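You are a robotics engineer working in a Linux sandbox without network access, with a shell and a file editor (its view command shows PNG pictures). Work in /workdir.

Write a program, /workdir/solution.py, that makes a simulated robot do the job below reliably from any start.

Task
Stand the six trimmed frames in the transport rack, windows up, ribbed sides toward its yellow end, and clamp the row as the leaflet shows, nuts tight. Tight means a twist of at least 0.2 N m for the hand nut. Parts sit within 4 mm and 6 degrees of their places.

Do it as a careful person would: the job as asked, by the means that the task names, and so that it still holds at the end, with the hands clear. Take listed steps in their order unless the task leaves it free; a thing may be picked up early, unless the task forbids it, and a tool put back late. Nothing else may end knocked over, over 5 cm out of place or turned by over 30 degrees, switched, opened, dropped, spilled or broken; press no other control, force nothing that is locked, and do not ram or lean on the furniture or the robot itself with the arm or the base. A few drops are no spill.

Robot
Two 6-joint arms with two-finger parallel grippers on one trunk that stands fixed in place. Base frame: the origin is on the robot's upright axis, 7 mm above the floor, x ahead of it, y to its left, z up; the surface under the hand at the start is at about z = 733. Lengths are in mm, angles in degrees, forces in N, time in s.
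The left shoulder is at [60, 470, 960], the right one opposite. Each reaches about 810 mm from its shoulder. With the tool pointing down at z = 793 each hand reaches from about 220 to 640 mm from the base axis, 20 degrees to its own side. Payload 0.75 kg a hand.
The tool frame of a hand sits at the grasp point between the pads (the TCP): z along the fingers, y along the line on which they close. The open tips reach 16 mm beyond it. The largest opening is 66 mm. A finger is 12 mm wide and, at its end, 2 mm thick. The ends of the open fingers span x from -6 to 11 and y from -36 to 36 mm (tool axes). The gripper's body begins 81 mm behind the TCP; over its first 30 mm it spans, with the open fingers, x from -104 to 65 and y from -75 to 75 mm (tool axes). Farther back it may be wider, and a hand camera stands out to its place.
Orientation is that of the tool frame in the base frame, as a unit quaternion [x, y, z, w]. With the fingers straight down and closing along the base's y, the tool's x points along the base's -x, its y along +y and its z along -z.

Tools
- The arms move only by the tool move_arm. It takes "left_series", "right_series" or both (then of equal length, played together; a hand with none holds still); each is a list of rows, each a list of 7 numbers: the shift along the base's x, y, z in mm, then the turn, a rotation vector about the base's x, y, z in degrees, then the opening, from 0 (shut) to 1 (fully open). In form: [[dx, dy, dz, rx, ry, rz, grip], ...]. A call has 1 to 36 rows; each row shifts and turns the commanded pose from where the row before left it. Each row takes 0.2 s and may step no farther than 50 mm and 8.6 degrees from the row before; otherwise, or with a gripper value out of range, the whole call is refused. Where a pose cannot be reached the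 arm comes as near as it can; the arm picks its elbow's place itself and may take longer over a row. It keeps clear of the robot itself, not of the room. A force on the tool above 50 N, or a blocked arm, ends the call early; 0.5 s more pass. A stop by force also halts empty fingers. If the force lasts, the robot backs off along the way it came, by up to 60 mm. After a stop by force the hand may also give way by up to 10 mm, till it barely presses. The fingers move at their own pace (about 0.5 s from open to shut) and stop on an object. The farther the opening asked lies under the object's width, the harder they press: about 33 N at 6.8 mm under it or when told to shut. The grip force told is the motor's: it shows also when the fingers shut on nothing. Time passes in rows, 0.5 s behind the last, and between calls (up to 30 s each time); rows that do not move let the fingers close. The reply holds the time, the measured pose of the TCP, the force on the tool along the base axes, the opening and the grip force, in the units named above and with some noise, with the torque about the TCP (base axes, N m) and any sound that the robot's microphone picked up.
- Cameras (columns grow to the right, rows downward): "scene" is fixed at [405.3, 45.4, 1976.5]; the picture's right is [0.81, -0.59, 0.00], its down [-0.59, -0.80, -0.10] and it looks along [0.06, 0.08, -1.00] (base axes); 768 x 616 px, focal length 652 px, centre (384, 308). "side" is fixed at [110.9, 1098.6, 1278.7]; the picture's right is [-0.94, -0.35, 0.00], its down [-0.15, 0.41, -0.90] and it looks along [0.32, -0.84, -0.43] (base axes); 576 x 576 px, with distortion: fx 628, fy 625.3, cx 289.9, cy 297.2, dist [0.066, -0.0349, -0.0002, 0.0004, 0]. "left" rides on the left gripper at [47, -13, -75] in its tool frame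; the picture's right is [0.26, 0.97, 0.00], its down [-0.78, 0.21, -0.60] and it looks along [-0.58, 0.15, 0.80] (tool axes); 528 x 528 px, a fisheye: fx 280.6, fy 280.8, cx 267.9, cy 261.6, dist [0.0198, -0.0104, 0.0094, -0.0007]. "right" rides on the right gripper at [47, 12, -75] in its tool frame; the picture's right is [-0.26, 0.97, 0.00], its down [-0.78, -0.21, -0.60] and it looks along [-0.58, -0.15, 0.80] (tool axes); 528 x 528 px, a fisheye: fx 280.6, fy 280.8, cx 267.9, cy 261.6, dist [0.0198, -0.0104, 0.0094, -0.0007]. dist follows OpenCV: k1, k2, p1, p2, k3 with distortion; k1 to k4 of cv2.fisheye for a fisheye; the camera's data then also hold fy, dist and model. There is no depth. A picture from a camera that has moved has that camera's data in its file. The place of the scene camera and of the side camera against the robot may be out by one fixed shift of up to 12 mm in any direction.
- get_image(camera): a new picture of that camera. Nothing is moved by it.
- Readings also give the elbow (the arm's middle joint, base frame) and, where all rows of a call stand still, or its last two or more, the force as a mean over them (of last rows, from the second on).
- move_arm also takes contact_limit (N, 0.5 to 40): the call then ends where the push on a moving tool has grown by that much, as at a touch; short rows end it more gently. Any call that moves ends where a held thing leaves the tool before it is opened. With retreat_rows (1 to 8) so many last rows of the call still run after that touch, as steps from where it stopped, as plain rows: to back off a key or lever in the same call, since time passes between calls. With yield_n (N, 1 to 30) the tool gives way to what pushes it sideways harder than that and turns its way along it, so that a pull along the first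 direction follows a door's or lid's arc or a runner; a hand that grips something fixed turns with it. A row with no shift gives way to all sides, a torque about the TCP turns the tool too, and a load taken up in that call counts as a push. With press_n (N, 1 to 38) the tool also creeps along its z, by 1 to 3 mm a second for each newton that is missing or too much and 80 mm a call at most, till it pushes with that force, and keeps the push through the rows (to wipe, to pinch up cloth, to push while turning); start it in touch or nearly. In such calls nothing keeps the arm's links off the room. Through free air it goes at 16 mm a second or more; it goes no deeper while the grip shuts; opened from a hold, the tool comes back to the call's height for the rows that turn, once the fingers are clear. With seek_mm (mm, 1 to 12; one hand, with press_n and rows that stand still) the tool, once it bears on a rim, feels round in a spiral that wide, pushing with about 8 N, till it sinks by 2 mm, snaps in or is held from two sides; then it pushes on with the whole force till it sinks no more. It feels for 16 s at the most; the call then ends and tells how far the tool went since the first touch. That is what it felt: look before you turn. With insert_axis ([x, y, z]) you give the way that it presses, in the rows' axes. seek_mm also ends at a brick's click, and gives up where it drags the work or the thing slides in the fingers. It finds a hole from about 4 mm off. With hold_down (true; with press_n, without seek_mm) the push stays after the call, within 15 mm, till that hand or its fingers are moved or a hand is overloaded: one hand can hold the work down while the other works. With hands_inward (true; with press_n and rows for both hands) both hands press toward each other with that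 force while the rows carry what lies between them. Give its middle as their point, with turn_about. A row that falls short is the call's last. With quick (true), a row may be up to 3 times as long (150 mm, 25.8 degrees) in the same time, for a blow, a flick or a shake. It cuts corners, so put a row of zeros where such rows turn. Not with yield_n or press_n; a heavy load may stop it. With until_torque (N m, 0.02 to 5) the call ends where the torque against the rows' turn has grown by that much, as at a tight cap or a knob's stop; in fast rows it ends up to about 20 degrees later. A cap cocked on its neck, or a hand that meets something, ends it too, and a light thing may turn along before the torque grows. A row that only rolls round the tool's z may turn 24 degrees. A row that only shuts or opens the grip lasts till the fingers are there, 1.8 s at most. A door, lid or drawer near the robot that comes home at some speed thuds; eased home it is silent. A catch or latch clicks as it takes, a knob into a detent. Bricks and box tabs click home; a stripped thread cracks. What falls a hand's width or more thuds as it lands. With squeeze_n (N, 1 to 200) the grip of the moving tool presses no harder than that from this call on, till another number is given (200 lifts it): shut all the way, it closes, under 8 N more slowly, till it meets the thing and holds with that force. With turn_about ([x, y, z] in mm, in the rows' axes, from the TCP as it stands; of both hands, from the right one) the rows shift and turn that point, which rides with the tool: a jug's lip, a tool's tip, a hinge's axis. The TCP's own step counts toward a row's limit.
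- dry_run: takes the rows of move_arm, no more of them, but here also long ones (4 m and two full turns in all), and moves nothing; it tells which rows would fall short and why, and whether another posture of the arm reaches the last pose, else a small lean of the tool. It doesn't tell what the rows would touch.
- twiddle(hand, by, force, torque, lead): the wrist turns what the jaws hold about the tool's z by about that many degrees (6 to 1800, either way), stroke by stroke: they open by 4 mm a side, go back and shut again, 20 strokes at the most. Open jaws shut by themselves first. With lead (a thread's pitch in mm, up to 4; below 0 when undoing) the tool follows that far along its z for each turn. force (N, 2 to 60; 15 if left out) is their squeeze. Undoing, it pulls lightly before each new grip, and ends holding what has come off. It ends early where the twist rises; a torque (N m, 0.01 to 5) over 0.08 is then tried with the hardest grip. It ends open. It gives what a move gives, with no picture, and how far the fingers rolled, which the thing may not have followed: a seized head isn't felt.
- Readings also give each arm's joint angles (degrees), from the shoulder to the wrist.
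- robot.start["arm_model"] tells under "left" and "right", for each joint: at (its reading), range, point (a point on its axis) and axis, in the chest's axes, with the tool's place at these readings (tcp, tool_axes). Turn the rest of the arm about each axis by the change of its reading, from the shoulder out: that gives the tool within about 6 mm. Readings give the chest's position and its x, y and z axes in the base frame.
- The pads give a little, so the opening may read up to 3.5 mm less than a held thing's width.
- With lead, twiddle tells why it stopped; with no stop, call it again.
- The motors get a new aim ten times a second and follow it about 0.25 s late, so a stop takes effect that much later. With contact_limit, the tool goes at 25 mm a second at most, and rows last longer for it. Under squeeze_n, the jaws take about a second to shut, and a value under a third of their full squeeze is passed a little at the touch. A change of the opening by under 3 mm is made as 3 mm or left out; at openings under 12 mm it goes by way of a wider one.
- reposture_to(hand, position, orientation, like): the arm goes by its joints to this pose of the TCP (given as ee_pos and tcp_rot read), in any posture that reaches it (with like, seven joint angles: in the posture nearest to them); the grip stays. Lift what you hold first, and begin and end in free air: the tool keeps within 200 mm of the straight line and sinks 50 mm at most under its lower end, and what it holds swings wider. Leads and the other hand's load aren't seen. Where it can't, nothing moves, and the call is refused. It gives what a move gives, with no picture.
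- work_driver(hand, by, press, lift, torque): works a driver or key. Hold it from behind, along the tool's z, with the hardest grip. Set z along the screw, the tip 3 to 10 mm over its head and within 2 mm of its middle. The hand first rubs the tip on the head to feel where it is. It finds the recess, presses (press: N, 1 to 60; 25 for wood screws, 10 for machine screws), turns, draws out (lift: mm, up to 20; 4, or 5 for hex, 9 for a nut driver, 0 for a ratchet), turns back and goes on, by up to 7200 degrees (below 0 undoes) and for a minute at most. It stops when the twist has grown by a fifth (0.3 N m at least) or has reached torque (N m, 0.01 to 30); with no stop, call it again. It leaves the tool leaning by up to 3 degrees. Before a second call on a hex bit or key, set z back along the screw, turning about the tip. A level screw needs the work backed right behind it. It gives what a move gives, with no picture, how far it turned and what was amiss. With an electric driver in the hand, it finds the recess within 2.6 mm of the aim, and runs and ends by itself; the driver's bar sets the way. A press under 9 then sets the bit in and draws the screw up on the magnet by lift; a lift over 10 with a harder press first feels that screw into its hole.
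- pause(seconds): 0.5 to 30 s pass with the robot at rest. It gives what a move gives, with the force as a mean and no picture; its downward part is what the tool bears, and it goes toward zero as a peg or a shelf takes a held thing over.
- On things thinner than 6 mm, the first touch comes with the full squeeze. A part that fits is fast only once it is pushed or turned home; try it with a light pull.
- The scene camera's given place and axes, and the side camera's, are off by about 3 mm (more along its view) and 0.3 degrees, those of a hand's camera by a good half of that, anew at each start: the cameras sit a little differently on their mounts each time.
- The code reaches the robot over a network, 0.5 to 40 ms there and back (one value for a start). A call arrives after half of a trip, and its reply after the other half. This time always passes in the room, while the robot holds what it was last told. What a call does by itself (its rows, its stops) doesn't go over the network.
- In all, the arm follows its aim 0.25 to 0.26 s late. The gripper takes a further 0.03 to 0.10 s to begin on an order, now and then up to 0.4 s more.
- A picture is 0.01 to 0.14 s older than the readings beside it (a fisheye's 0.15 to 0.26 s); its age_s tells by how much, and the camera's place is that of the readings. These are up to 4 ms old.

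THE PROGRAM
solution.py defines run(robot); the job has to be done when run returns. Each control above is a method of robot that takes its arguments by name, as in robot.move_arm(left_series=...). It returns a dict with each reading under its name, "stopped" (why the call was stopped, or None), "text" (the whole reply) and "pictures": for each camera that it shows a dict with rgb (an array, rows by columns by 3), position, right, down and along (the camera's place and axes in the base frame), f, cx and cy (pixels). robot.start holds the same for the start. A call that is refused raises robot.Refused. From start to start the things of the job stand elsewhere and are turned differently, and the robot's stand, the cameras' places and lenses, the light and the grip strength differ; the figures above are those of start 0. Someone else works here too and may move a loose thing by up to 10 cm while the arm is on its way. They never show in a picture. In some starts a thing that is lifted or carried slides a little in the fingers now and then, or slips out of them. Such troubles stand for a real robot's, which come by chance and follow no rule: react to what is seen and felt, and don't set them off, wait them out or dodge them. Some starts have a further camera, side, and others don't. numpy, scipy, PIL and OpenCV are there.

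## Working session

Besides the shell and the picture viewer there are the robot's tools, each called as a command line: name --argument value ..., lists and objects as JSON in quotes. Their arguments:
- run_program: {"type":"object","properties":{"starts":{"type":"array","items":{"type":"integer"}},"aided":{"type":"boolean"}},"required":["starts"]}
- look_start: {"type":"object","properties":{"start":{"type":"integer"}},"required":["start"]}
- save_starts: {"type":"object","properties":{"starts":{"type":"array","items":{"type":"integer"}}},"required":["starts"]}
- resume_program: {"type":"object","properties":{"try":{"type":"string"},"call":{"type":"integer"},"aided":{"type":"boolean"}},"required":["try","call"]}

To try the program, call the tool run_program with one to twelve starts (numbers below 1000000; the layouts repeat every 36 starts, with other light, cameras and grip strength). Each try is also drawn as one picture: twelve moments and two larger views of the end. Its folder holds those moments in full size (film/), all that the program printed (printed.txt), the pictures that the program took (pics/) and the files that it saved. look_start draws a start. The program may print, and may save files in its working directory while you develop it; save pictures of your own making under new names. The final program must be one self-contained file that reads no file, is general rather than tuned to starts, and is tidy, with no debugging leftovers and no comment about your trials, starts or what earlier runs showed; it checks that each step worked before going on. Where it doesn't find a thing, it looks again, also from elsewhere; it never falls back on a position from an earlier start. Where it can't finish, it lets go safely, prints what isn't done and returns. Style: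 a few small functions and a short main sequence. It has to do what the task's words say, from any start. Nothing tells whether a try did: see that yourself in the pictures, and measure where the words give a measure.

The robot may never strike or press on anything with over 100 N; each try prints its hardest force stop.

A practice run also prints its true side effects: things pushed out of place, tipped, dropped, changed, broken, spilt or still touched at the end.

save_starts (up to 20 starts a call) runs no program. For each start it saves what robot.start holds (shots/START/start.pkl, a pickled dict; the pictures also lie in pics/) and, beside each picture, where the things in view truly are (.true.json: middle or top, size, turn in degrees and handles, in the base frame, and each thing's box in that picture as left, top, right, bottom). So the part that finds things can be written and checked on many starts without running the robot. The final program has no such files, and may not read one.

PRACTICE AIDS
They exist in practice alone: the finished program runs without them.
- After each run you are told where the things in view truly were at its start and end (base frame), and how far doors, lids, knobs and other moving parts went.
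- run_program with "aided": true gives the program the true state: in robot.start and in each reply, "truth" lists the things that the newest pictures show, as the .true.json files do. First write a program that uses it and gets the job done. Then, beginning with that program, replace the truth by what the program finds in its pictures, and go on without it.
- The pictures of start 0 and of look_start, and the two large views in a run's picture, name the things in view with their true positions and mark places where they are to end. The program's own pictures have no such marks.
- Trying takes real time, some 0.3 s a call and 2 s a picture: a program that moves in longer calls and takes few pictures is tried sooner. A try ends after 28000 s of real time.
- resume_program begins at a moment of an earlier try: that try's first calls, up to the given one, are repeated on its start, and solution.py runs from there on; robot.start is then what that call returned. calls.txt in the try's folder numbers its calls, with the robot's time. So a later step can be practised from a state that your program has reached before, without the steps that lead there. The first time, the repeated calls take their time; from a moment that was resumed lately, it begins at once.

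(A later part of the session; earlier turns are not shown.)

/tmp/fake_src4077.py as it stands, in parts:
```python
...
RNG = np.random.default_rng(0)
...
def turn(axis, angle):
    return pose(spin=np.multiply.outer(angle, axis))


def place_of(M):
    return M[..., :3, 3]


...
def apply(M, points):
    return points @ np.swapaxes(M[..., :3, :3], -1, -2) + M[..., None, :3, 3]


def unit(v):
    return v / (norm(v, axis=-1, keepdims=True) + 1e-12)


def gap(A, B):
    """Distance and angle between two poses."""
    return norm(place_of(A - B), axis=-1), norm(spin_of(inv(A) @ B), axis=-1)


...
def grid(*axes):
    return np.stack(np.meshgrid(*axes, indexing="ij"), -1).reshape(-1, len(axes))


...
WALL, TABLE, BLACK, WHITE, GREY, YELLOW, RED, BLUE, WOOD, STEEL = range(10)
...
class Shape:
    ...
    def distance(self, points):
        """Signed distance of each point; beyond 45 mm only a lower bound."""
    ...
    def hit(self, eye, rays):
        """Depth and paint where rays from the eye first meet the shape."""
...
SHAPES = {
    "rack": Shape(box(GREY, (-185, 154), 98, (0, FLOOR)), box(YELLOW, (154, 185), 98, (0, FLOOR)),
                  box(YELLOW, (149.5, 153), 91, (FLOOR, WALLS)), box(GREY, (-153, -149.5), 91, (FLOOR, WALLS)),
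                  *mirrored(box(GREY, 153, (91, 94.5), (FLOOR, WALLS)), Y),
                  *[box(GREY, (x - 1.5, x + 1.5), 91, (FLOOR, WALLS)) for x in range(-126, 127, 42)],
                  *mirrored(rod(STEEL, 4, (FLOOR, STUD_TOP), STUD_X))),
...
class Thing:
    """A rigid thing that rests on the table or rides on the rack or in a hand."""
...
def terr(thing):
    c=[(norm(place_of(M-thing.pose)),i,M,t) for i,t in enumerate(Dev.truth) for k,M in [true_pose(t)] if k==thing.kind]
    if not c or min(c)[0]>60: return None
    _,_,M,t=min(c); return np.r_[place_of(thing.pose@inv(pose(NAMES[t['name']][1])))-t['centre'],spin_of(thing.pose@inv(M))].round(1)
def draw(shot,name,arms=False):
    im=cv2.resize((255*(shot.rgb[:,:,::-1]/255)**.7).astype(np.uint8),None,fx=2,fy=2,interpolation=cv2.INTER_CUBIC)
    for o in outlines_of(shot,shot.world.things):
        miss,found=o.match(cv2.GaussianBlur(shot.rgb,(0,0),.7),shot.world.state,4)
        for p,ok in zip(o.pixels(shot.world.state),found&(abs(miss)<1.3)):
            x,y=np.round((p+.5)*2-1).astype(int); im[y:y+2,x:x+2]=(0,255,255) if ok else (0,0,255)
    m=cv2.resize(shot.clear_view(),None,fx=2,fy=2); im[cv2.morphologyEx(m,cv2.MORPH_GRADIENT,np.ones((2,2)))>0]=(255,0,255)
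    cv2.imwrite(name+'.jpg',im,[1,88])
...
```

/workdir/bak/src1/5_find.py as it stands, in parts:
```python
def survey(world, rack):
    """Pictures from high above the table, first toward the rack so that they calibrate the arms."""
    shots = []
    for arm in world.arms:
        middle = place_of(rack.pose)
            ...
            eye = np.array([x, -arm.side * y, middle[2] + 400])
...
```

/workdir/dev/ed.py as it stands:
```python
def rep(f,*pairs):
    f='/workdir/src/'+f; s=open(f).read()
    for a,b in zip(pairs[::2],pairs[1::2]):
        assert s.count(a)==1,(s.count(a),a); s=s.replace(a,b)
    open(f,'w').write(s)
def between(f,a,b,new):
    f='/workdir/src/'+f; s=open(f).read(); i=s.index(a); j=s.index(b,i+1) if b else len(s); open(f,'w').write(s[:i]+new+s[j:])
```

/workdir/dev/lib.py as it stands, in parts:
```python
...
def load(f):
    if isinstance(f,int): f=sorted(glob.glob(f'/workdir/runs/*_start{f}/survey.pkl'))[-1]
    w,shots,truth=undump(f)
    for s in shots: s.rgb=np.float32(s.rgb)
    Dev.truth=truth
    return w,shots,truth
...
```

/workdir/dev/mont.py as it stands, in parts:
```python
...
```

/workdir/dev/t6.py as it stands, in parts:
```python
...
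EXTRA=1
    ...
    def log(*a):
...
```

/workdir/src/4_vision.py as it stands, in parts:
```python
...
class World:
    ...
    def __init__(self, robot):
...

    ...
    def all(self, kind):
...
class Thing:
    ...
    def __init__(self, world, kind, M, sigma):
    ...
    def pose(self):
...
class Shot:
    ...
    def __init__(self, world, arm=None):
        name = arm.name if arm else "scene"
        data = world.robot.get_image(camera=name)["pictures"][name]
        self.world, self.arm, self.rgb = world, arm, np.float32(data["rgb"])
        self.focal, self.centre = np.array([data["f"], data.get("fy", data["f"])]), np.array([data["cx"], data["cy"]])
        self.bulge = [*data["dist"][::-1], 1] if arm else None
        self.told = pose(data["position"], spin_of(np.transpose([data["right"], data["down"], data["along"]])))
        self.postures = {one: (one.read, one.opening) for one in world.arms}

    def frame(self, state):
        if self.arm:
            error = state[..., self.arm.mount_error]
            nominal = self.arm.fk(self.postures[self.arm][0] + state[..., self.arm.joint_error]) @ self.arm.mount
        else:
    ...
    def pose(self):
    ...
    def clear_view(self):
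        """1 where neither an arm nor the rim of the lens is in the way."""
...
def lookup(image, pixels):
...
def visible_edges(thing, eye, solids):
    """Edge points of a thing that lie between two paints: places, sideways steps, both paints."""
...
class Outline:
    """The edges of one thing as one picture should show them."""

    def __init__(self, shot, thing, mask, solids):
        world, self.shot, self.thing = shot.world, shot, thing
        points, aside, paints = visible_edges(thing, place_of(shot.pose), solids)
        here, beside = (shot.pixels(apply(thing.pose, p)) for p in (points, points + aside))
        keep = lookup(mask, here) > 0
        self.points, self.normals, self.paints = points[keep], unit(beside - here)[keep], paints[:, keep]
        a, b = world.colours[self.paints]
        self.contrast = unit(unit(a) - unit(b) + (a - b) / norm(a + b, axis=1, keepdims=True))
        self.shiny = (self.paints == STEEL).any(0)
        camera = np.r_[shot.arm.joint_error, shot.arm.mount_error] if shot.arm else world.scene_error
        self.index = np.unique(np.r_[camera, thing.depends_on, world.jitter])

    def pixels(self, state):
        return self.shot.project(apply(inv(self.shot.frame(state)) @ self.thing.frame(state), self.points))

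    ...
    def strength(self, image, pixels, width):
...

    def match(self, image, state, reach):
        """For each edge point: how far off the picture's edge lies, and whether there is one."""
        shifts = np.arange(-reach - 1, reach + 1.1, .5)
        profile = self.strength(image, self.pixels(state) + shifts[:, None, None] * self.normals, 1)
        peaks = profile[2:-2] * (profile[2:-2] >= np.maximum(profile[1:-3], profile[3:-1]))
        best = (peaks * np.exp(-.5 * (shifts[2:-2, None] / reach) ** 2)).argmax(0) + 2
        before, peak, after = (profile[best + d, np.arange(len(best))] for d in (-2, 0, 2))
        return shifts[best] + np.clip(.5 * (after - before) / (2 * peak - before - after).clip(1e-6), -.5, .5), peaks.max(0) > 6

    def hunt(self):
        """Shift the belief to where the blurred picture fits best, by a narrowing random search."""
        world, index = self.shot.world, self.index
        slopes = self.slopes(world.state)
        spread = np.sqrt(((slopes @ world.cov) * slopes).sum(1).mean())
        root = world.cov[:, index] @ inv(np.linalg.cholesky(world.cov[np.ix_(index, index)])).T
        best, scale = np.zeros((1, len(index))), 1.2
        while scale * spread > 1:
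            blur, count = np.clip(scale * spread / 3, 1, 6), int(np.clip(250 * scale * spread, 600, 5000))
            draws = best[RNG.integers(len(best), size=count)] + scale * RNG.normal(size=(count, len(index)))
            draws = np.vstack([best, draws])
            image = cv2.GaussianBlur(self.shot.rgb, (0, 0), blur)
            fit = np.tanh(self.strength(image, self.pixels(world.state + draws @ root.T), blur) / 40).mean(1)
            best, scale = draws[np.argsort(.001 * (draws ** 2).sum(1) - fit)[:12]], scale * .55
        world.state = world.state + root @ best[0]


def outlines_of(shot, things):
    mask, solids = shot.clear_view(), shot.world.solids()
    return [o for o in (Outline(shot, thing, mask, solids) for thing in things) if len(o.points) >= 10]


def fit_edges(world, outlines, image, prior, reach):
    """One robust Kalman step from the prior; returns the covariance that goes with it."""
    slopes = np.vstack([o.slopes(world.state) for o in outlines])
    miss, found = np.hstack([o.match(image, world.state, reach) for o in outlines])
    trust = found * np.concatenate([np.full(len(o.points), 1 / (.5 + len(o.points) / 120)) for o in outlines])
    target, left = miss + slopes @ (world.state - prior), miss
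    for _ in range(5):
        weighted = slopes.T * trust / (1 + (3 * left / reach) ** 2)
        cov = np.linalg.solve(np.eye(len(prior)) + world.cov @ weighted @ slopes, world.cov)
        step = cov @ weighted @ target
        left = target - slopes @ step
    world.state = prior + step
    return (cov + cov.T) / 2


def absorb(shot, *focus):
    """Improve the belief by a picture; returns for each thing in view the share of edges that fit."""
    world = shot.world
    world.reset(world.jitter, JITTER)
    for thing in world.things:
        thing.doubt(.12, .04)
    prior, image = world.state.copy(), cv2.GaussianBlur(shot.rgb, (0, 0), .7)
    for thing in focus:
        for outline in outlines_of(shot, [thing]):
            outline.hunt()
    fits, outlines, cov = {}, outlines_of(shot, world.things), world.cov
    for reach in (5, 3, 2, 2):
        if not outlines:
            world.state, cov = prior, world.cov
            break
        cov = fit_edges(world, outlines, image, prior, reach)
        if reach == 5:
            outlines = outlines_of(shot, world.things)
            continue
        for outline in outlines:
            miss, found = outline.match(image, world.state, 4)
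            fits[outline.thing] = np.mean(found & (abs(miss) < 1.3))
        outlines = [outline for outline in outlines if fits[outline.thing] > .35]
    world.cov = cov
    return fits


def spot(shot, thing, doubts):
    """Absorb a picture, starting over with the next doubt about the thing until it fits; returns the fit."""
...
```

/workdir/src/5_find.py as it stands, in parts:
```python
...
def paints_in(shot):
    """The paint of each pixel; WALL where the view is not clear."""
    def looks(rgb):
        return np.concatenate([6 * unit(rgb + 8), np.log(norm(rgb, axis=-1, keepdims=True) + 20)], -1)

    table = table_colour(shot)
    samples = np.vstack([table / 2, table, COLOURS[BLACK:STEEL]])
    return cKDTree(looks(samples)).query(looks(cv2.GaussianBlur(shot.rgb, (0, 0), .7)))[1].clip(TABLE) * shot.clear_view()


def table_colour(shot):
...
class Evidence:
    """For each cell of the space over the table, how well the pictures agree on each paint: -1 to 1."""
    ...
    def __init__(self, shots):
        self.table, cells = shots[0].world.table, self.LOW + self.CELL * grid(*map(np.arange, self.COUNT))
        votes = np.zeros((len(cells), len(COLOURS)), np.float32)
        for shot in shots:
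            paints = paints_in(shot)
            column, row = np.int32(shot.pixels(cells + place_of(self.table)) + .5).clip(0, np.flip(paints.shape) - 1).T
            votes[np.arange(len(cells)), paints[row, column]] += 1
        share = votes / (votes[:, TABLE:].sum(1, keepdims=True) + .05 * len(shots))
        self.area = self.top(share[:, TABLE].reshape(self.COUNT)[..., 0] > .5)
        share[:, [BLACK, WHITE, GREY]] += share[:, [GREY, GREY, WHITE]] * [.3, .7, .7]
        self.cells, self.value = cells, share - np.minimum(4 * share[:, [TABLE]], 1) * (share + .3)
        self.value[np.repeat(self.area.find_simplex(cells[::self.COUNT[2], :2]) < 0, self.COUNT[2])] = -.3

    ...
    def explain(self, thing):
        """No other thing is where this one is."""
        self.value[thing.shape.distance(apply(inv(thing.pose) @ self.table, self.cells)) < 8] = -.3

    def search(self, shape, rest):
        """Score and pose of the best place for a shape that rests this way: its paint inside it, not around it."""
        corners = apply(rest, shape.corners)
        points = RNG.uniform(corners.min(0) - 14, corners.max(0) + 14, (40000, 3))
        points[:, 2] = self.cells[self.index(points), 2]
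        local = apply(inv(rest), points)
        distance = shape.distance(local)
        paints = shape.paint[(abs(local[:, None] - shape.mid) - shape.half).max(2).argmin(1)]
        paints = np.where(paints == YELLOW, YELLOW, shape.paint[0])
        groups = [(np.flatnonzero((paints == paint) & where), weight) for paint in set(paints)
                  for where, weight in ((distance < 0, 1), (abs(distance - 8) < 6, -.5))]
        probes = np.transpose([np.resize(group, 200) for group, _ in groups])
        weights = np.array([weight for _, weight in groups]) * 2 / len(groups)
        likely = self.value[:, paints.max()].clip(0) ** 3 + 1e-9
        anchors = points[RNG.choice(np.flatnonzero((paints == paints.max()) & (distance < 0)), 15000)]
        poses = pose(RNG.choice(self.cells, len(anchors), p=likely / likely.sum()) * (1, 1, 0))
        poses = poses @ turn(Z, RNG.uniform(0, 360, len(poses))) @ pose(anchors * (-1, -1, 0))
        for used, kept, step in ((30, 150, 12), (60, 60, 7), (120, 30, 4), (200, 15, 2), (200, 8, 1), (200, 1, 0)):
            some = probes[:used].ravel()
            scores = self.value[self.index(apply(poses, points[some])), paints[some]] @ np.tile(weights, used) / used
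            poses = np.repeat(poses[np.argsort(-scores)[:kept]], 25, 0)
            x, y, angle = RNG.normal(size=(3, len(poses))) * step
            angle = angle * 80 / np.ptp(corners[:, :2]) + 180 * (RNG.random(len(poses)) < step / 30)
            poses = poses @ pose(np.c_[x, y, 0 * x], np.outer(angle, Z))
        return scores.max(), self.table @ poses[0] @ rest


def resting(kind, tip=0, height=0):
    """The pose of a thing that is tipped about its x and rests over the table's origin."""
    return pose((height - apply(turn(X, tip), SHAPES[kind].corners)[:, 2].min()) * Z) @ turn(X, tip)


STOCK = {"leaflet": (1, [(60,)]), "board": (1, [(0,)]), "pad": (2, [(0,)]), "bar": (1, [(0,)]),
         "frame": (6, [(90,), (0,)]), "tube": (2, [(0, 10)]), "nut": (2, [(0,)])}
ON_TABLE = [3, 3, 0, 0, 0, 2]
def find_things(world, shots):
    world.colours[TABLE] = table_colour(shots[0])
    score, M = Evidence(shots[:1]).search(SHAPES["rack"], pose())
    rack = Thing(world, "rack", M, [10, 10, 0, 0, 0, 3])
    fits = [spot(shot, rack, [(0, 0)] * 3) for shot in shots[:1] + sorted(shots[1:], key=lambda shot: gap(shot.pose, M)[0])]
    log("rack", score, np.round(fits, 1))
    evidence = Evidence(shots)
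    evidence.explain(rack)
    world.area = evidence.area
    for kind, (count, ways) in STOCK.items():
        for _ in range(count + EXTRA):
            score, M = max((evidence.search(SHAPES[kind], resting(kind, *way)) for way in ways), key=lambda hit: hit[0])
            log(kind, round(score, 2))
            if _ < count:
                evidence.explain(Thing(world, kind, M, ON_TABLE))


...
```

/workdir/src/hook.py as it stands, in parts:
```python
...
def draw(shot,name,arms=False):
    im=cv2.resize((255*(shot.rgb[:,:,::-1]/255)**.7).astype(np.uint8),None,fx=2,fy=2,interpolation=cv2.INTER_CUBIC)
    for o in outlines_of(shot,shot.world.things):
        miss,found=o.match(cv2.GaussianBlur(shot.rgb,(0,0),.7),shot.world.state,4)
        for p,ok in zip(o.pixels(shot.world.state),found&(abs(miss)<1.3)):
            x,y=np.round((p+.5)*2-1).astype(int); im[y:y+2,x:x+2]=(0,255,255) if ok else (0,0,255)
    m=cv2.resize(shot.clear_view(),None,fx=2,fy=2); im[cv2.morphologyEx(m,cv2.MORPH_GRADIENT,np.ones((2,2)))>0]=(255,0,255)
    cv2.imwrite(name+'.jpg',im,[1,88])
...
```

View /workdir/dev/m.png

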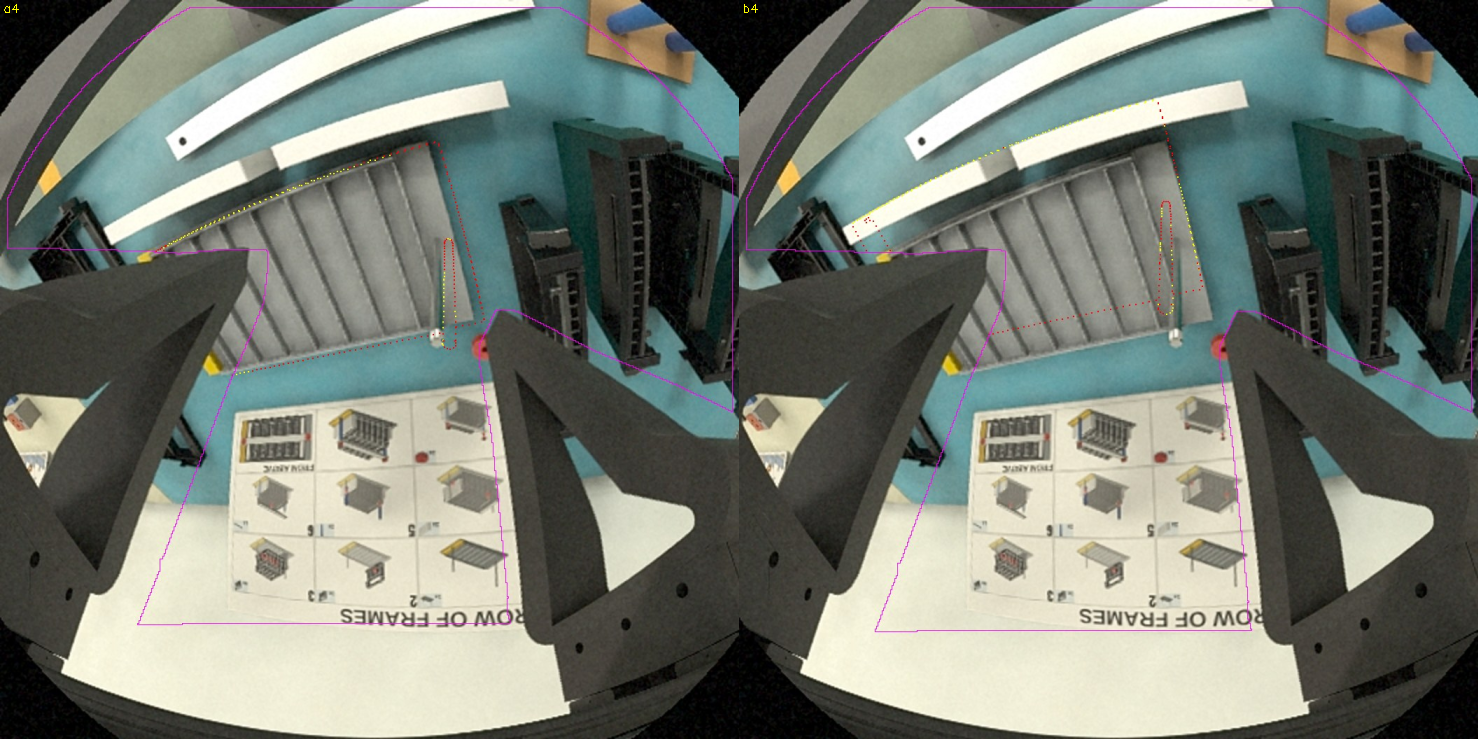

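```bash
cd /workdir/src; PYTHONPATH=../dev python3 - <<'E'
from ed import *
between('4_vision.py','\n    def hunt(self)','def fit_edges','''

def outlines_of(shot, things):
    solids = shot.world.solids()
    return [o for o in (Outline(shot, thing, solids) for thing in things) if len(o.points) >= 10]


def hunt(shots, thing):
    """Shift the belief to where the thing fits the blurred pictures best, by a narrowing random search."""
    world, outlines = thing.world, [outline for shot in shots for outline in outlines_of(shot, [thing])]
    if not outlines:
        return
    index, total = np.unique(np.concatenate([o.index for o in outlines])), sum(len(o.points) for o in outlines)
    for outline in outlines:
        outline.keep(slice(None, None, 1 + total // 300))
    slopes = np.vstack([o.slopes(world.state) for o in outlines])
    spread = np.sqrt(((slopes @ world.cov) * slopes).sum(1).mean())
    root = world.cov[:, index] @ inv(np.linalg.cholesky(world.cov[np.ix_(index, index)])).T
    best, scale = np.zeros((1, len(index))), 1.2
    while scale * spread > 1:
        blur, count = np.clip(scale * spread / 3, 1, 6), int(np.clip(250 * scale * spread, 500, 4000))
        draws = np.vstack([best, RNG.choice(best, count) + scale * RNG.normal(size=(count, len(index)))])
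        strengths = [o.strength(o.shot.blurred(blur), o.pixels(world.state + draws @ root.T), blur) for o in outlines]
        fit = np.tanh(np.hstack(strengths) / 30).mean(1)
        best, scale = draws[np.argsort(.001 * (draws ** 2).sum(1) - fit)[:12]], scale * .55
    world.state = world.state + root @ best[0]


''')
rep('4_vision.py','''    def __init__(self, shot, thing, mask, solids):
        world, self.shot, self.thing = shot.world, shot, thing
        points, aside, paints = visible_edges(thing, place_of(shot.pose), solids)
        here, beside = (shot.pixels(apply(thing.pose, p)) for p in (points, points + aside))
        keep = lookup(mask, here) > 0
        self.points, self.normals, self.paints = points[keep], unit(beside - here)[keep], paints[:, keep]
        a, b = world.colours[self.paints]
        self.contrast = unit(unit(a) - unit(b) + (a - b) / norm(a + b, axis=1, keepdims=True))
        self.shiny = (self.paints == STEEL).any(0)
''','''    def __init__(self, shot, thing, solids):
        world, self.shot, self.thing = shot.world, shot, thing
        self.points, aside, paints = visible_edges(thing, place_of(shot.pose), solids)
        here, beside = shot.pixels(apply(thing.pose, np.array([self.points, self.points + aside])))
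        a, b = world.colours[paints]
        self.contrast = unit(unit(a) - unit(b) + (a - b) / norm(a + b, axis=1, keepdims=True))
        self.normals, self.shiny = unit(beside - here), (paints == STEEL).any(0)
        self.keep(lookup(shot.clear, here) > 0)
''','''    def pixels(self, state):
''','''    def keep(self, some):
        self.points, self.normals = self.points[some], self.normals[some]
        self.contrast, self.shiny = self.contrast[some], self.shiny[some]

    def pixels(self, state):
''','''    def match(self, image, state, reach):''','''    def match(self, reach):''',
'''self.strength(image, self.pixels(state) + shifts[:, None, None] * self.normals, 1)''',
'''self.strength(self.shot.rgb, self.pixels(self.shot.world.state) + shifts[:, None, None] * self.normals, 1)''',
'''peaks.max(0) > 6
''','''peaks.max(0) > 6

    def fitting(self):
        miss, found = self.match(4)
        return found & (abs(miss) < 1.3)
''',
'''def fit_edges(world, outlines, image, prior, reach):''','''def fit_edges(world, outlines, prior, reach):''',
'o.match(image, world.state, reach)','o.match(reach)',
'''    prior, image = world.state.copy(), cv2.GaussianBlur(shot.rgb, (0, 0), .7)
    for thing in focus:
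        for outline in outlines_of(shot, [thing]):
            outline.hunt()
''','''    prior = world.state.copy()
    for thing in focus:
        hunt([shot], thing)
''','fit_edges(world, outlines, image, prior, reach)\n        if','fit_edges(world, outlines, prior, reach)\n        if',
'''        for outline in outlines:
            miss, found = outline.match(image, world.state, 4)
            fits[outline.thing] = np.mean(found & (abs(miss) < 1.3))
''','''        fits.update({outline.thing: outline.fitting().mean() for outline in outlines})
''','''world, arm, np.float32(data["rgb"])''','''world, arm, cv2.GaussianBlur(np.float32(data["rgb"]), (0, 0), .7)''',
'''for one in world.arms}
''','''for one in world.arms}
        self.clear = self.clear_view()

    def blurred(self, sigma):
        return cv2.GaussianBlur(self.rgb, (0, 0), sigma)
''')
between('5_find.py','    def search(self','def resting','''    def search(self, shape, rest):
        """Score and pose of the best place for a shape that rests this way: its paint inside it, not around it."""
        pairs, paints = self.probes(shape, rest)
        likely = self.value[:, paints[0]].clip(0) ** 3 + 1e-9
        poses = pose(RNG.choice(self.cells, 15000, p=likely / likely.sum()) * (1, 1, 0))
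        anchors = RNG.choice(pairs[0, paints == paints[0]], len(poses))
        poses = (poses @ turn(Z, RNG.uniform(0, 360, len(poses))) @ pose(anchors * (-1, -1, 0)))[:, None]
        for used, kept in zip((18, 36, 60, 90, 120, 240, 360, 360, 360), (200, 80, 40, 20, 8, 4, 2, 1, 1)):
            inside, outside = (self.value[self.index(apply(poses, side[:used])), paints[:used]] for side in pairs)
            scores = (inside - outside / 2).mean(2)
            best = poses[np.arange(len(poses)), scores.argmax(1)][np.argsort(-scores.max(1))[:kept]]
            x, y, angle = RNG.normal(size=(3, kept, 30)) * RNG.random((3, kept, 30)) * (np.arange(30) > 0) * 120 / used ** .5
            angle = angle * 80 / np.ptp(shape.corners) + 180 * (np.arange(30) > 26)
            poses = best[:, None] @ pose(np.stack([x, y, 0 * x], -1), angle[..., None] * Z)
        return scores.max(), self.table @ best[0] @ rest

    def probes(self, shape, rest):
        """Pairs of points just inside and just outside the shape, as many across each of its axes, and their paints."""
        corners = apply(rest, shape.corners)
        points = RNG.uniform(corners.min(0), corners.max(0), (20000, 3))
        points[:, 2] = self.cells[self.index(points), 2]
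        inside, axes = apply(inv(rest), points), RNG.integers(3, size=len(points))
        outside = inside + np.eye(3)[axes] * RNG.choice([-12, 12], (len(points), 1))
        across = (shape.distance(inside) < 0) & (shape.distance(outside) > 1) & (apply(rest, outside)[:, 2] > 0)
        paints = shape.paint[(abs(inside[:, None] - shape.mid) - shape.half).max(2).argmin(1)]
        paints = np.where(paints == YELLOW, YELLOW, shape.paint[0])
        groups = [np.flatnonzero(across & (paints == paint) & (axes == axis))
                  for paint in np.unique(paints)[::-1] for axis in range(3)]
        some = np.transpose([np.resize(group, 360) for group in groups if len(group)]).ravel()
        return apply(rest, np.array([inside[some], outside[some]])), paints[some]


''')
rep('5_find.py','looks(cv2.GaussianBlur(shot.rgb, (0, 0), .7)))[1].clip(TABLE) * shot.clear_view()','looks(shot.rgb))[1].clip(TABLE) * shot.clear',
'''    fits = [spot(shot, rack, [(0, 0)] * 3) for shot in shots[:1] + sorted(shots[1:], key=lambda shot: gap(shot.pose, M)[0])]
''','''    fits = [spot(shots[0], rack, [(0, 0)] * 3)]
    for arm in world.arms:
        own = sorted((shot for shot in shots if shot.arm is arm), key=lambda shot: gap(shot.pose, M)[0])
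        hunt(own, rack)
        fits += [absorb(shot).get(rack, 0) for shot in own]
''')
rep('hook.py','''        miss,found=o.match(cv2.GaussianBlur(shot.rgb,(0,0),.7),shot.world.state,4)
        for p,ok in zip(o.pixels(shot.world.state),found&(abs(miss)<1.3)):''','''        for p,ok in zip(o.pixels(shot.world.state),o.fitting()):''','shot.clear_view()','shot.clear')
E
cd ../dev; sed -i 's/s.rgb=np.float32(s.rgb)/s.rgb=cv2.GaussianBlur(np.float32(s.rgb),(0,0),.7) if not hasattr(s,"clear") else np.float32(s.rgb); s.clear=s.clear_view()/' lib.py
python3 t6.py 'HAVE[:7]' > a.txt & python3 t6.py 'HAVE[7:]' > b.txt; wait; cat a.txt b.txt
```

```text
0 10s r73 989898795758977780090 l66 l62 b49 b10 p61 p78 p75 b72 b54 f66 f60 f49 f52 f42 f30 f15 t54 t51 t11 n75 n75 n7
     le4/1 bo3/0 pa518/90!!! pa5/1 ba5/0 fr3/2 fr2/1 fr1/1 fr5/2 fr10/1!!! fr8/1 tu5/0 tu3/0 nu5/0 nu3/0
1 10s r72 999998800809998880070 l64 l65 b47 b8 p72 p80 p61 b58 b74 f58 f54 f46 f44 f42 f39 f10 t54 t49 t7 n70 n67 n8
     le12/3!!! bo2/1 pa6/1 pa5/0 ba434/2!!! fr3/1 fr3/0 fr2/3 fr7/3 fr12/2!!! fr3/1 tu4/0 tu4/0 nu5/0 nu3/0
2 9s r61 999978700509989789788 l65 l60 b49 b8 p84 p82 p54 b70 b55 f65 f62 f50 f49 f39 f33 f11 t58 t51 t1 n61 n58 n7
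     le2/1 bo4/0 pa2/0 pa4/0 ba3/0 fr4/1 fr8/1 fr7/1 fr4/0 fr6/0 fr8/0 tu7/0 tu5/0 nu6/0 nu5/0
3 9s r64 999776800529999990098 l66 l62 b50 b8 p87 p57 p68 b72 b58 f61 f44 f41 f38 f33 f32 f16 t43 t35 t11 n70 n54 n5
     le6/0 bo1/2 pa1/1 pa513/23!!! ba5/0 fr3/2 fr7/0 fr3/0 fr11/3!!! fr7/2 fr6/4 tu3/0 tu3/0 nu2/0 nu3/0
4 10s r70 999755502528988889889 l65 l63 b49 b8 p84 p82 p57 b82 b58 f55 f54 f45 f38 f40 f42 f21 t65 t52 t20 n65 n61 n6
     le5/1 bo4/1 pa3/0 pa2/1 ba3/0 fr2/0 fr2/0 fr6/0 fr15/7!!! fr7/0 fr7/2 tu3/0 tu4/0 nu2/0 nu7/0
5 10s r72 999967700509998889979 l64 l57 b44 b7 p81 p77 p60 b75 b56 f54 f50 f46 f47 f40 f41 f17 t67 t62 t8 n67 n62 n6
     le2/0 bo3/2 pa2/1 pa1/0 ba2/1 fr1/0 fr4/0 fr5/1 fr1/0 fr2/1 fr5/1 tu2/0 tu3/0 nu2/0 nu3/0
6 9s r64 999798736759997880997 l62 l58 b51 b10 p81 p78 p51 b58 b52 f58 f54 f54 f47 f45 f40 f17 t52 t52 t15 n75 n75 n7
     le7/1 bo1/2 pa5/1 pa3/0 ba449/3!!! fr1/0 fr1/1 fr4/0 fr3/0 fr9/5 fr9/3!!! tu1/0 tu3/0 nu2/0 nu3/0
8 10s r64 855236600634424242535 l60 l61 b5 b5 p54 p62 p58 b44 b37 f26 f18 f19 f15 f14 f9 f10 t2 t0 t-1 n10 n5 n5
     bo589/36!!! pa513/22!!! pa538/0!!! ba566/22!!! fr35/46!!! fr31/134!!! fr59/4!!! fr198/178!!! fr11/5!!! fr20/7!!! tu223/0!!! tu247/0!!! nu553/0!!! nu619/0!!!
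13 10s r72 999989809889898980008 l64 l63 b29 b7 p87 p81 p58 b61 b70 f50 f47 f43 f37 f34 f38 f7 t58 t55 t6 n72 n47 n6
     le1/0 bo1/1 pa0/1 pa1/1 ba430/3!!! fr5/3 fr8/1 fr8/2 fr2/1 fr7/3 fr10/0!!! tu3/0 tu3/0 nu3/0 nu2/0
18 10s r74 899657600309989897577 l63 l66 b45 b9 p77 p74 p58 b74 b54 f63 f58 f57 f45 f32 f28 f12 t35 t38 t-4 n63 n37 n6
     le4/2 bo3/1 pa3/0 pa4/0 ba3/0 fr2/1 fr5/1 fr2/1 fr8/2 fr10/3!!! fr6/179!!! tu4/0 tu0/0 nu4/0 nu5/0
23 9s r66 998832800509989897889 l66 l62 b47 b8 p83 p82 p58 b68 b60 f50 f51 f45 f42 f37 f33 f12 t49 t46 t8 n57 n50 n8
     le5/1 bo2/1 pa2/0 pa2/0 ba4/0 fr3/0 fr4/2 fr8/2 fr3/1 fr5/1 fr7/3 tu4/0 tu4/0 nu1/0 nu3/0
25 9s r66 889797700789988880008 l64 l65 b44 b8 p80 p81 p58 b62 b76 f60 f45 f42 f37 f36 f38 f14 t63 t55 t0 n60 n57 n8
     le10/0!!! bo3/1 pa2/0 pa2/1 ba423/0!!! fr3/0 fr1/2 fr12/2!!! fr9/2!!! fr2/1 fr3/1 tu3/0 tu5/0 nu4/0 nu4/0
27 10s r73 889795602607976670070 l64 l64 b48 b8 p67 p70 p56 b63 b58 f52 f56 f50 f44 f37 f34 f17 t46 t44 t21 n54 n52 n7
     le3/2 bo2/1 pa3/0 pa3/1 ba2/0 fr4/2 fr3/2 fr6/1 fr7/0 fr3/0 fr10/0!!! tu3/0 tu2/0 nu5/0 nu5/0
31 9s r63 999976702539999989989 l65 l58 b45 b7 p81 p80 p55 b58 b56 f55 f47 f44 f37 f31 f27 f13 t61 t43 t3 n66 n56 n5
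     le2/0 bo2/0 pa2/0 pa1/1 ba451/2!!! fr3/0 fr2/1 fr7/1 fr8/1 fr6/2 fr5/3 tu2/0 tu2/0 nu1/0 nu2/0
```

```bash
cd /workdir/src; PYTHONPATH=../dev python3 - <<'E'
from ed import *
rep('5_find.py','''        """No other thing is where this one is."""
        self.value[thing.shape.distance(apply(inv(thing.pose) @ self.table, self.cells)) < 8] = -.3
''','''        """No other thing stands where this one does."""
        corners = apply(thing.pose, thing.shape.corners)[:, None, :2] + grid((-3, 3), (-3, 3))
        self.value[self.over(Delaunay(np.vstack(corners)))] = -.3

    def over(self, area):
        return np.repeat(area.find_simplex(self.cells[::self.COUNT[2], :2]) >= 0, self.COUNT[2])
''','''        self.value[np.repeat(self.area.find_simplex(cells[::self.COUNT[2], :2]) < 0, self.COUNT[2])] = -.3''','''        self.value[~self.over(self.area)] = -.3''',
'''"board": (1, [(0,)]), "pad"''','"pad"','''"nut": (2, [(0,)])}''','''"board": (1, [(0,)]), "nut": (2, [(0,)])}''')
E
cd ../dev; cat > t7.py <<'E'
exec(open('lib.py').read())
w,shots,truth=load(8)
w.colours[TABLE] = table_colour(shots[0])
score, M = Evidence(shots[:1]).search(SHAPES["rack"], pose())
rack = Thing(w, "rack", M, [10, 10, 0, 0, 0, 3]); print(terr(rack),spot(shots[0],rack,[(0,0)]),terr(rack))
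for arm in w.arms:
    own = sorted((shot for shot in shots if shot.arm is arm), key=lambda shot: gap(shot.pose, M)[0])
    hunt(own, rack); print(terr(rack),arm.offsets)
    for i,s in enumerate(own[:2]): draw(s,'/tmp/c%s%d'%(arm.name,i))
    print([absorb(shot).get(rack, 0) for shot in own],terr(rack),arm.offsets)
E
python3 t7.py; python3 mont.py m.png 4 .45 /tmp/c*.jpg
```

```text
[7.2 2.  9.  0.  0.  0.7] 0.7526881720430108 [ 2.9  2.3  9.  -0.  -0.   0.6]
[-12.6  -1.3  25.    0.    0.    1. ] [-1.13  0.41  0.38  0.46 -1.15  0.59]
[np.float64(0.47540983606557374), np.float64(0.47202797202797203), np.float64(0.1640625), np.float64(0.34718100890207715), np.float64(0.5862068965517241), np.float64(0.6068111455108359), 0, 0, np.float64(0.5752688172043011), np.float64(0.3333333333333333)] [-15.3  -1.2  23.9   0.    0.    1. ] [-1.24 -0.06  0.51  0.13 -1.11 -0.6 ]
[-12.2   0.9  20.8   0.    0.    1.1] [-0.69  1.39  0.64  1.56 -3.73 -2.65]
[np.float64(0.3819444444444444), np.float64(0.37549407114624506), np.float64(0.18055555555555555), np.float64(0.4250871080139373), np.float64(0.15384615384615385), np.float64(0.3920863309352518), np.float64(0.16666666666666666), np.float64(0.5), np.float64(0.31746031746031744), np.float64(0.4928909952606635)] [-13.3   1.5  24.7   0.    0.    0.9] [-0.56  1.63  0.31  1.4  -4.03 -3.3 ]
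```

View /workdir/dev/m.png

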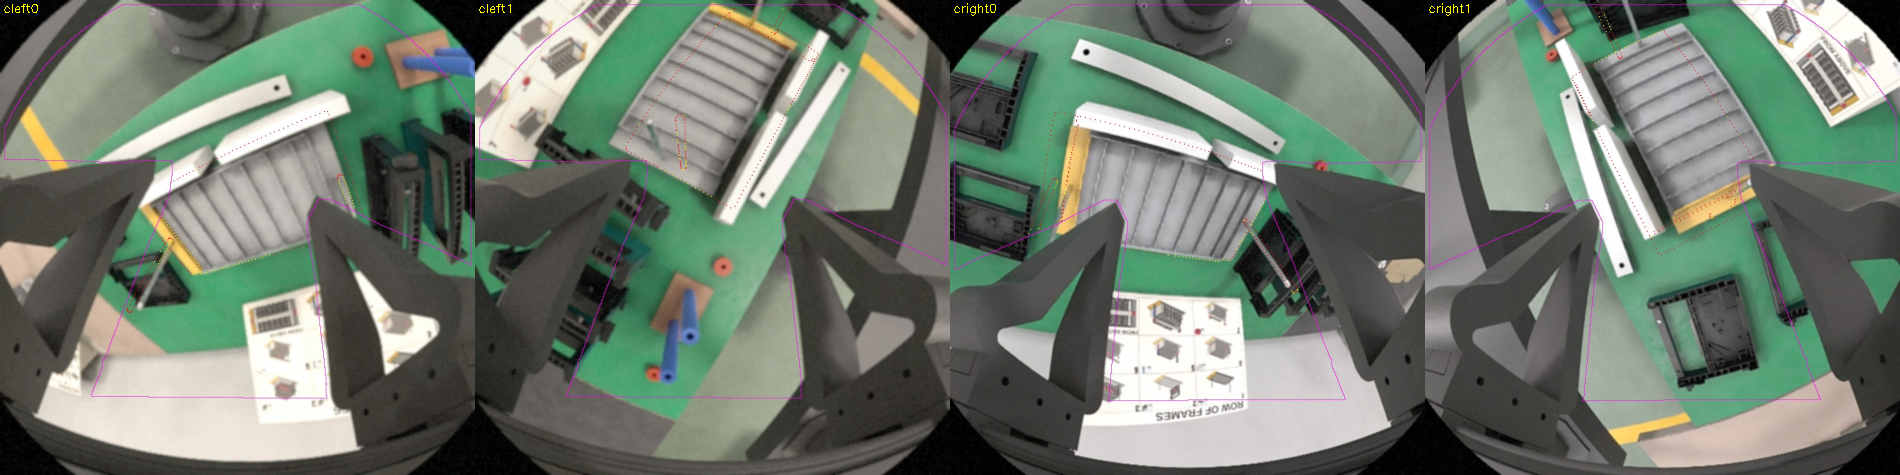

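```bash
cd /workdir/src; PYTHONPATH=../dev python3 - <<'E'
from ed import *
rep('4_vision.py','''def hunt(shots, thing):
    """Shift the belief to where the thing fits the blurred pictures best, by a narrowing random search."""
    world, outlines = thing.world, [outline for shot in shots for outline in outlines_of(shot, [thing])]''','''def hunt(shots, things):
    """Shift the belief to where the things fit the blurred pictures best, by a narrowing random search."""
    world, outlines = shots[0].world, [outline for shot in shots for outline in outlines_of(shot, things)]''','hunt([shot], thing)','hunt([shot], [thing])')
between('5_find.py','STOCK = ',None,'''STOCK = {"rack": (1, [(0,)]), "leaflet": (1, [(60,)]), "pad": (2, [(0,)]), "bar": (1, [(0,)]),
         "frame": (6, [(90,), (0,)]), "tube": (2, [(0, 10)]), "board": (1, [(0,)]), "nut": (2, [(0,)])}
ON_TABLE = [4, 4, 0, 0, 0, 2]


def pick_out(evidence, kinds):
    world = evidence.world
    for thing in world.things:
        evidence.explain(thing)
    for kind in kinds:
        count, ways = STOCK[kind]
        for _ in range(count - len(world.all(kind))):
            score, M = max((evidence.search(SHAPES[kind], resting(kind, *way)) for way in ways), key=lambda hit: hit[0])
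            log(kind, round(score, 2))
            evidence.explain(Thing(world, kind, M, ON_TABLE))


def edge_count(shots, thing):
    return sum((2 * o.fitting() - 1).sum() for shot in shots for o in outlines_of(shot, [thing]))


def find_things(world, shots):
    world.colours[TABLE] = table_colour(shots[0])
    pick_out(Evidence(shots[:1]), ["rack", "leaflet"])
    fits = [spot(shots[0], thing, [(10, 3)] * 3) for thing in world.things]
    rack = world.things[0]
    for arm in world.arms:
        own = sorted((shot for shot in shots if shot.arm is arm), key=lambda shot: gap(shot.pose, rack.pose)[0])
        hunt(own, world.things)
        fits += [absorb(shot).get(rack, 0) for shot in own]
    log("c", 0, fits)
    evidence = Evidence(shots)
    world.area = evidence.area
    pick_out(evidence, STOCK)
''')
rep('5_find.py','''        self.table, cells = shots[0].world.table,''','''        self.world = shots[0].world
        self.table, cells = self.world.table,''')
E
cd ../dev; python3 t6.py 'HAVE[:7]' > a.txt & python3 t6.py 'HAVE[7:]' > b.txt; wait; cat a.txt b.txt
```

```text
0 9s r73 l73 c0 9979886745748766770070 p78 p74 b72 f65 f60 f52 f51 f44 f31 t67 t64 b50 n78 n75
     le1/1 pa3/0 pa3/1 ba5/0 fr5/0 fr2/2 fr3/0 fr4/2 fr8/0 fr9/2 tu4/0 tu3/0 bo3/1 nu4/0 nu4/0
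1 8s r74 l76 c0 9969777700809598780060 p83 p74 b70 f51 f47 f47 f46 f43 f40 t69 t56 b41 n66 n61
     le2/0 pa3/1 pa2/1 ba4/1 fr2/1 fr10/3!!! fr1/1 fr2/2 fr1/0 fr7/1 tu8/0 tu5/0 bo3/3 nu4/0 nu3/0
2 8s r52 l75 c0 8798787700509568687678 p81 p82 b72 f66 f56 f52 f49 f42 f32 t66 t61 b52 n61 n57
     le5/0 pa3/1 pa2/1 ba3/0 fr4/0 fr7/2 fr7/1 fr9/0!!! fr5/0 fr6/1 tu6/0 tu5/0 bo4/1 nu4/0 nu4/0
3 8s r68 l77 c0 9988765700509989880096 p86 p86 b63 f64 f43 f45 f40 f33 f32 t49 t47 b45 n71 n54
     le1/0 pa1/1 pa2/0 ba594/0!!! fr5/2 fr5/0 fr5/0 fr7/2 fr4/1 fr7/0 tu2/0 tu4/0 bo1/4 nu3/0 nu1/0
4 8s r64 l78 c0 8998746501528887879878 p86 p86 b76 f60 f58 f47 f44 f41 f39 t75 t71 b47 n66 n61
     le1/0 pa1/1 pa1/0 ba4/0 fr1/1 fr2/1 fr3/2 fr7/1 fr4/2 fr14/8!!! tu3/0 tu3/0 bo4/1 nu3/0 nu7/0
5 8s r71 l74 c0 8998737700508898779968 p82 p78 b74 f51 f47 f46 f49 f42 f40 t71 t69 b42 n68 n62
     le1/0 pa2/1 pa1/0 ba2/0 fr2/0 fr4/1 fr3/1 fr2/2 fr2/1 fr9/2 tu3/0 tu1/0 bo1/1 nu2/0 nu2/0
6 8s r63 l70 c0 9999798735746665640995 p80 p78 b69 f54 f49 f51 f47 f39 f34 t61 t65 b44 n84 n69
     le1/0 pa5/1 pa3/0 ba3/0 fr5/1 fr7/1 fr2/1 fr7/2 fr9/173!!! fr12/1!!! tu3/0 tu3/0 bo5/0 nu3/0 nu7/0
8 9s r65 l75 c0 7976576500517856660747 p78 p75 b75 f55 f55 f41 f34 f31 f32 t80 t77 b45 n73 n67
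     pa3/1 pa4/0 ba3/1 fr1/1 fr4/1 fr7/3 fr12/6!!! fr4/1 fr12/2!!! tu4/0 tu3/0 bo3/1 nu6/0 nu2/0
13 8s r64 l73 c0 8989888709779887980007 p81 p81 b72 f52 f48 f47 f39 f34 f32 t72 t67 b28 n69 n45
     le1/0 pa2/0 pa1/0 ba1/0 fr3/0 fr3/1 fr8/0 fr3/1 fr7/1 fr3/1 tu4/0 tu4/0 bo2/2 nu4/0 nu3/0
18 9s r70 l78 c0 8989666600409979776577 p78 p74 b71 f63 f58 f55 f38 f35 f30 t43 t42 b41 n66 n40
     le2/1 pa2/1 pa4/1 ba2/0 fr4/1 fr2/0 fr3/0 fr8/3 fr4/0 fr7/2 tu4/0 tu1/0 bo3/1 nu5/0 nu7/0
23 8s r63 l74 c0 9988832700409487896777 p86 p82 b72 f55 f52 f45 f43 f37 f37 t69 t65 b45 n62 n60
     le3/0 pa2/1 pa4/1 ba2/0 fr4/1 fr5/0 fr5/1 fr5/0 fr2/1 fr9/0!!! tu3/0 tu4/0 bo2/2 nu1/0 nu3/0
25 8s r60 l71 c0 8789687700789987880007 p83 p81 b79 f61 f44 f44 f38 f36 f34 t71 t68 b40 n58 n55
     le1/1 pa2/1 pa2/0 ba5/1 fr3/1 fr3/1 fr9/2!!! fr1/0 fr6/1 fr3/1 tu2/0 tu4/0 bo4/0 nu5/0 nu3/0
27 8s r63 l69 c0 7277684701607976660060 p72 p67 b66 f55 f52 f48 f49 f35 f33 t61 t50 b44 n57 n57
     le27/138!!! pa2/1 pa5/1 ba3/0 fr3/1 fr2/0 fr6/2 fr4/1 fr15/3!!! fr5/0 tu5/0 tu5/0 bo4/2 nu7/0 nu8/0
31 8s r63 l75 c0 9998876602428988979979 p80 p80 b65 f54 f46 f48 f41 f23 f27 t70 t62 b43 n67 n58
     le1/0 pa4/1 pa2/0 ba4/0 fr5/0 fr3/0 fr6/1 fr8/1 fr6/2 fr2/2 tu3/0 tu5/0 bo3/1 nu1/0 nu3/0
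```

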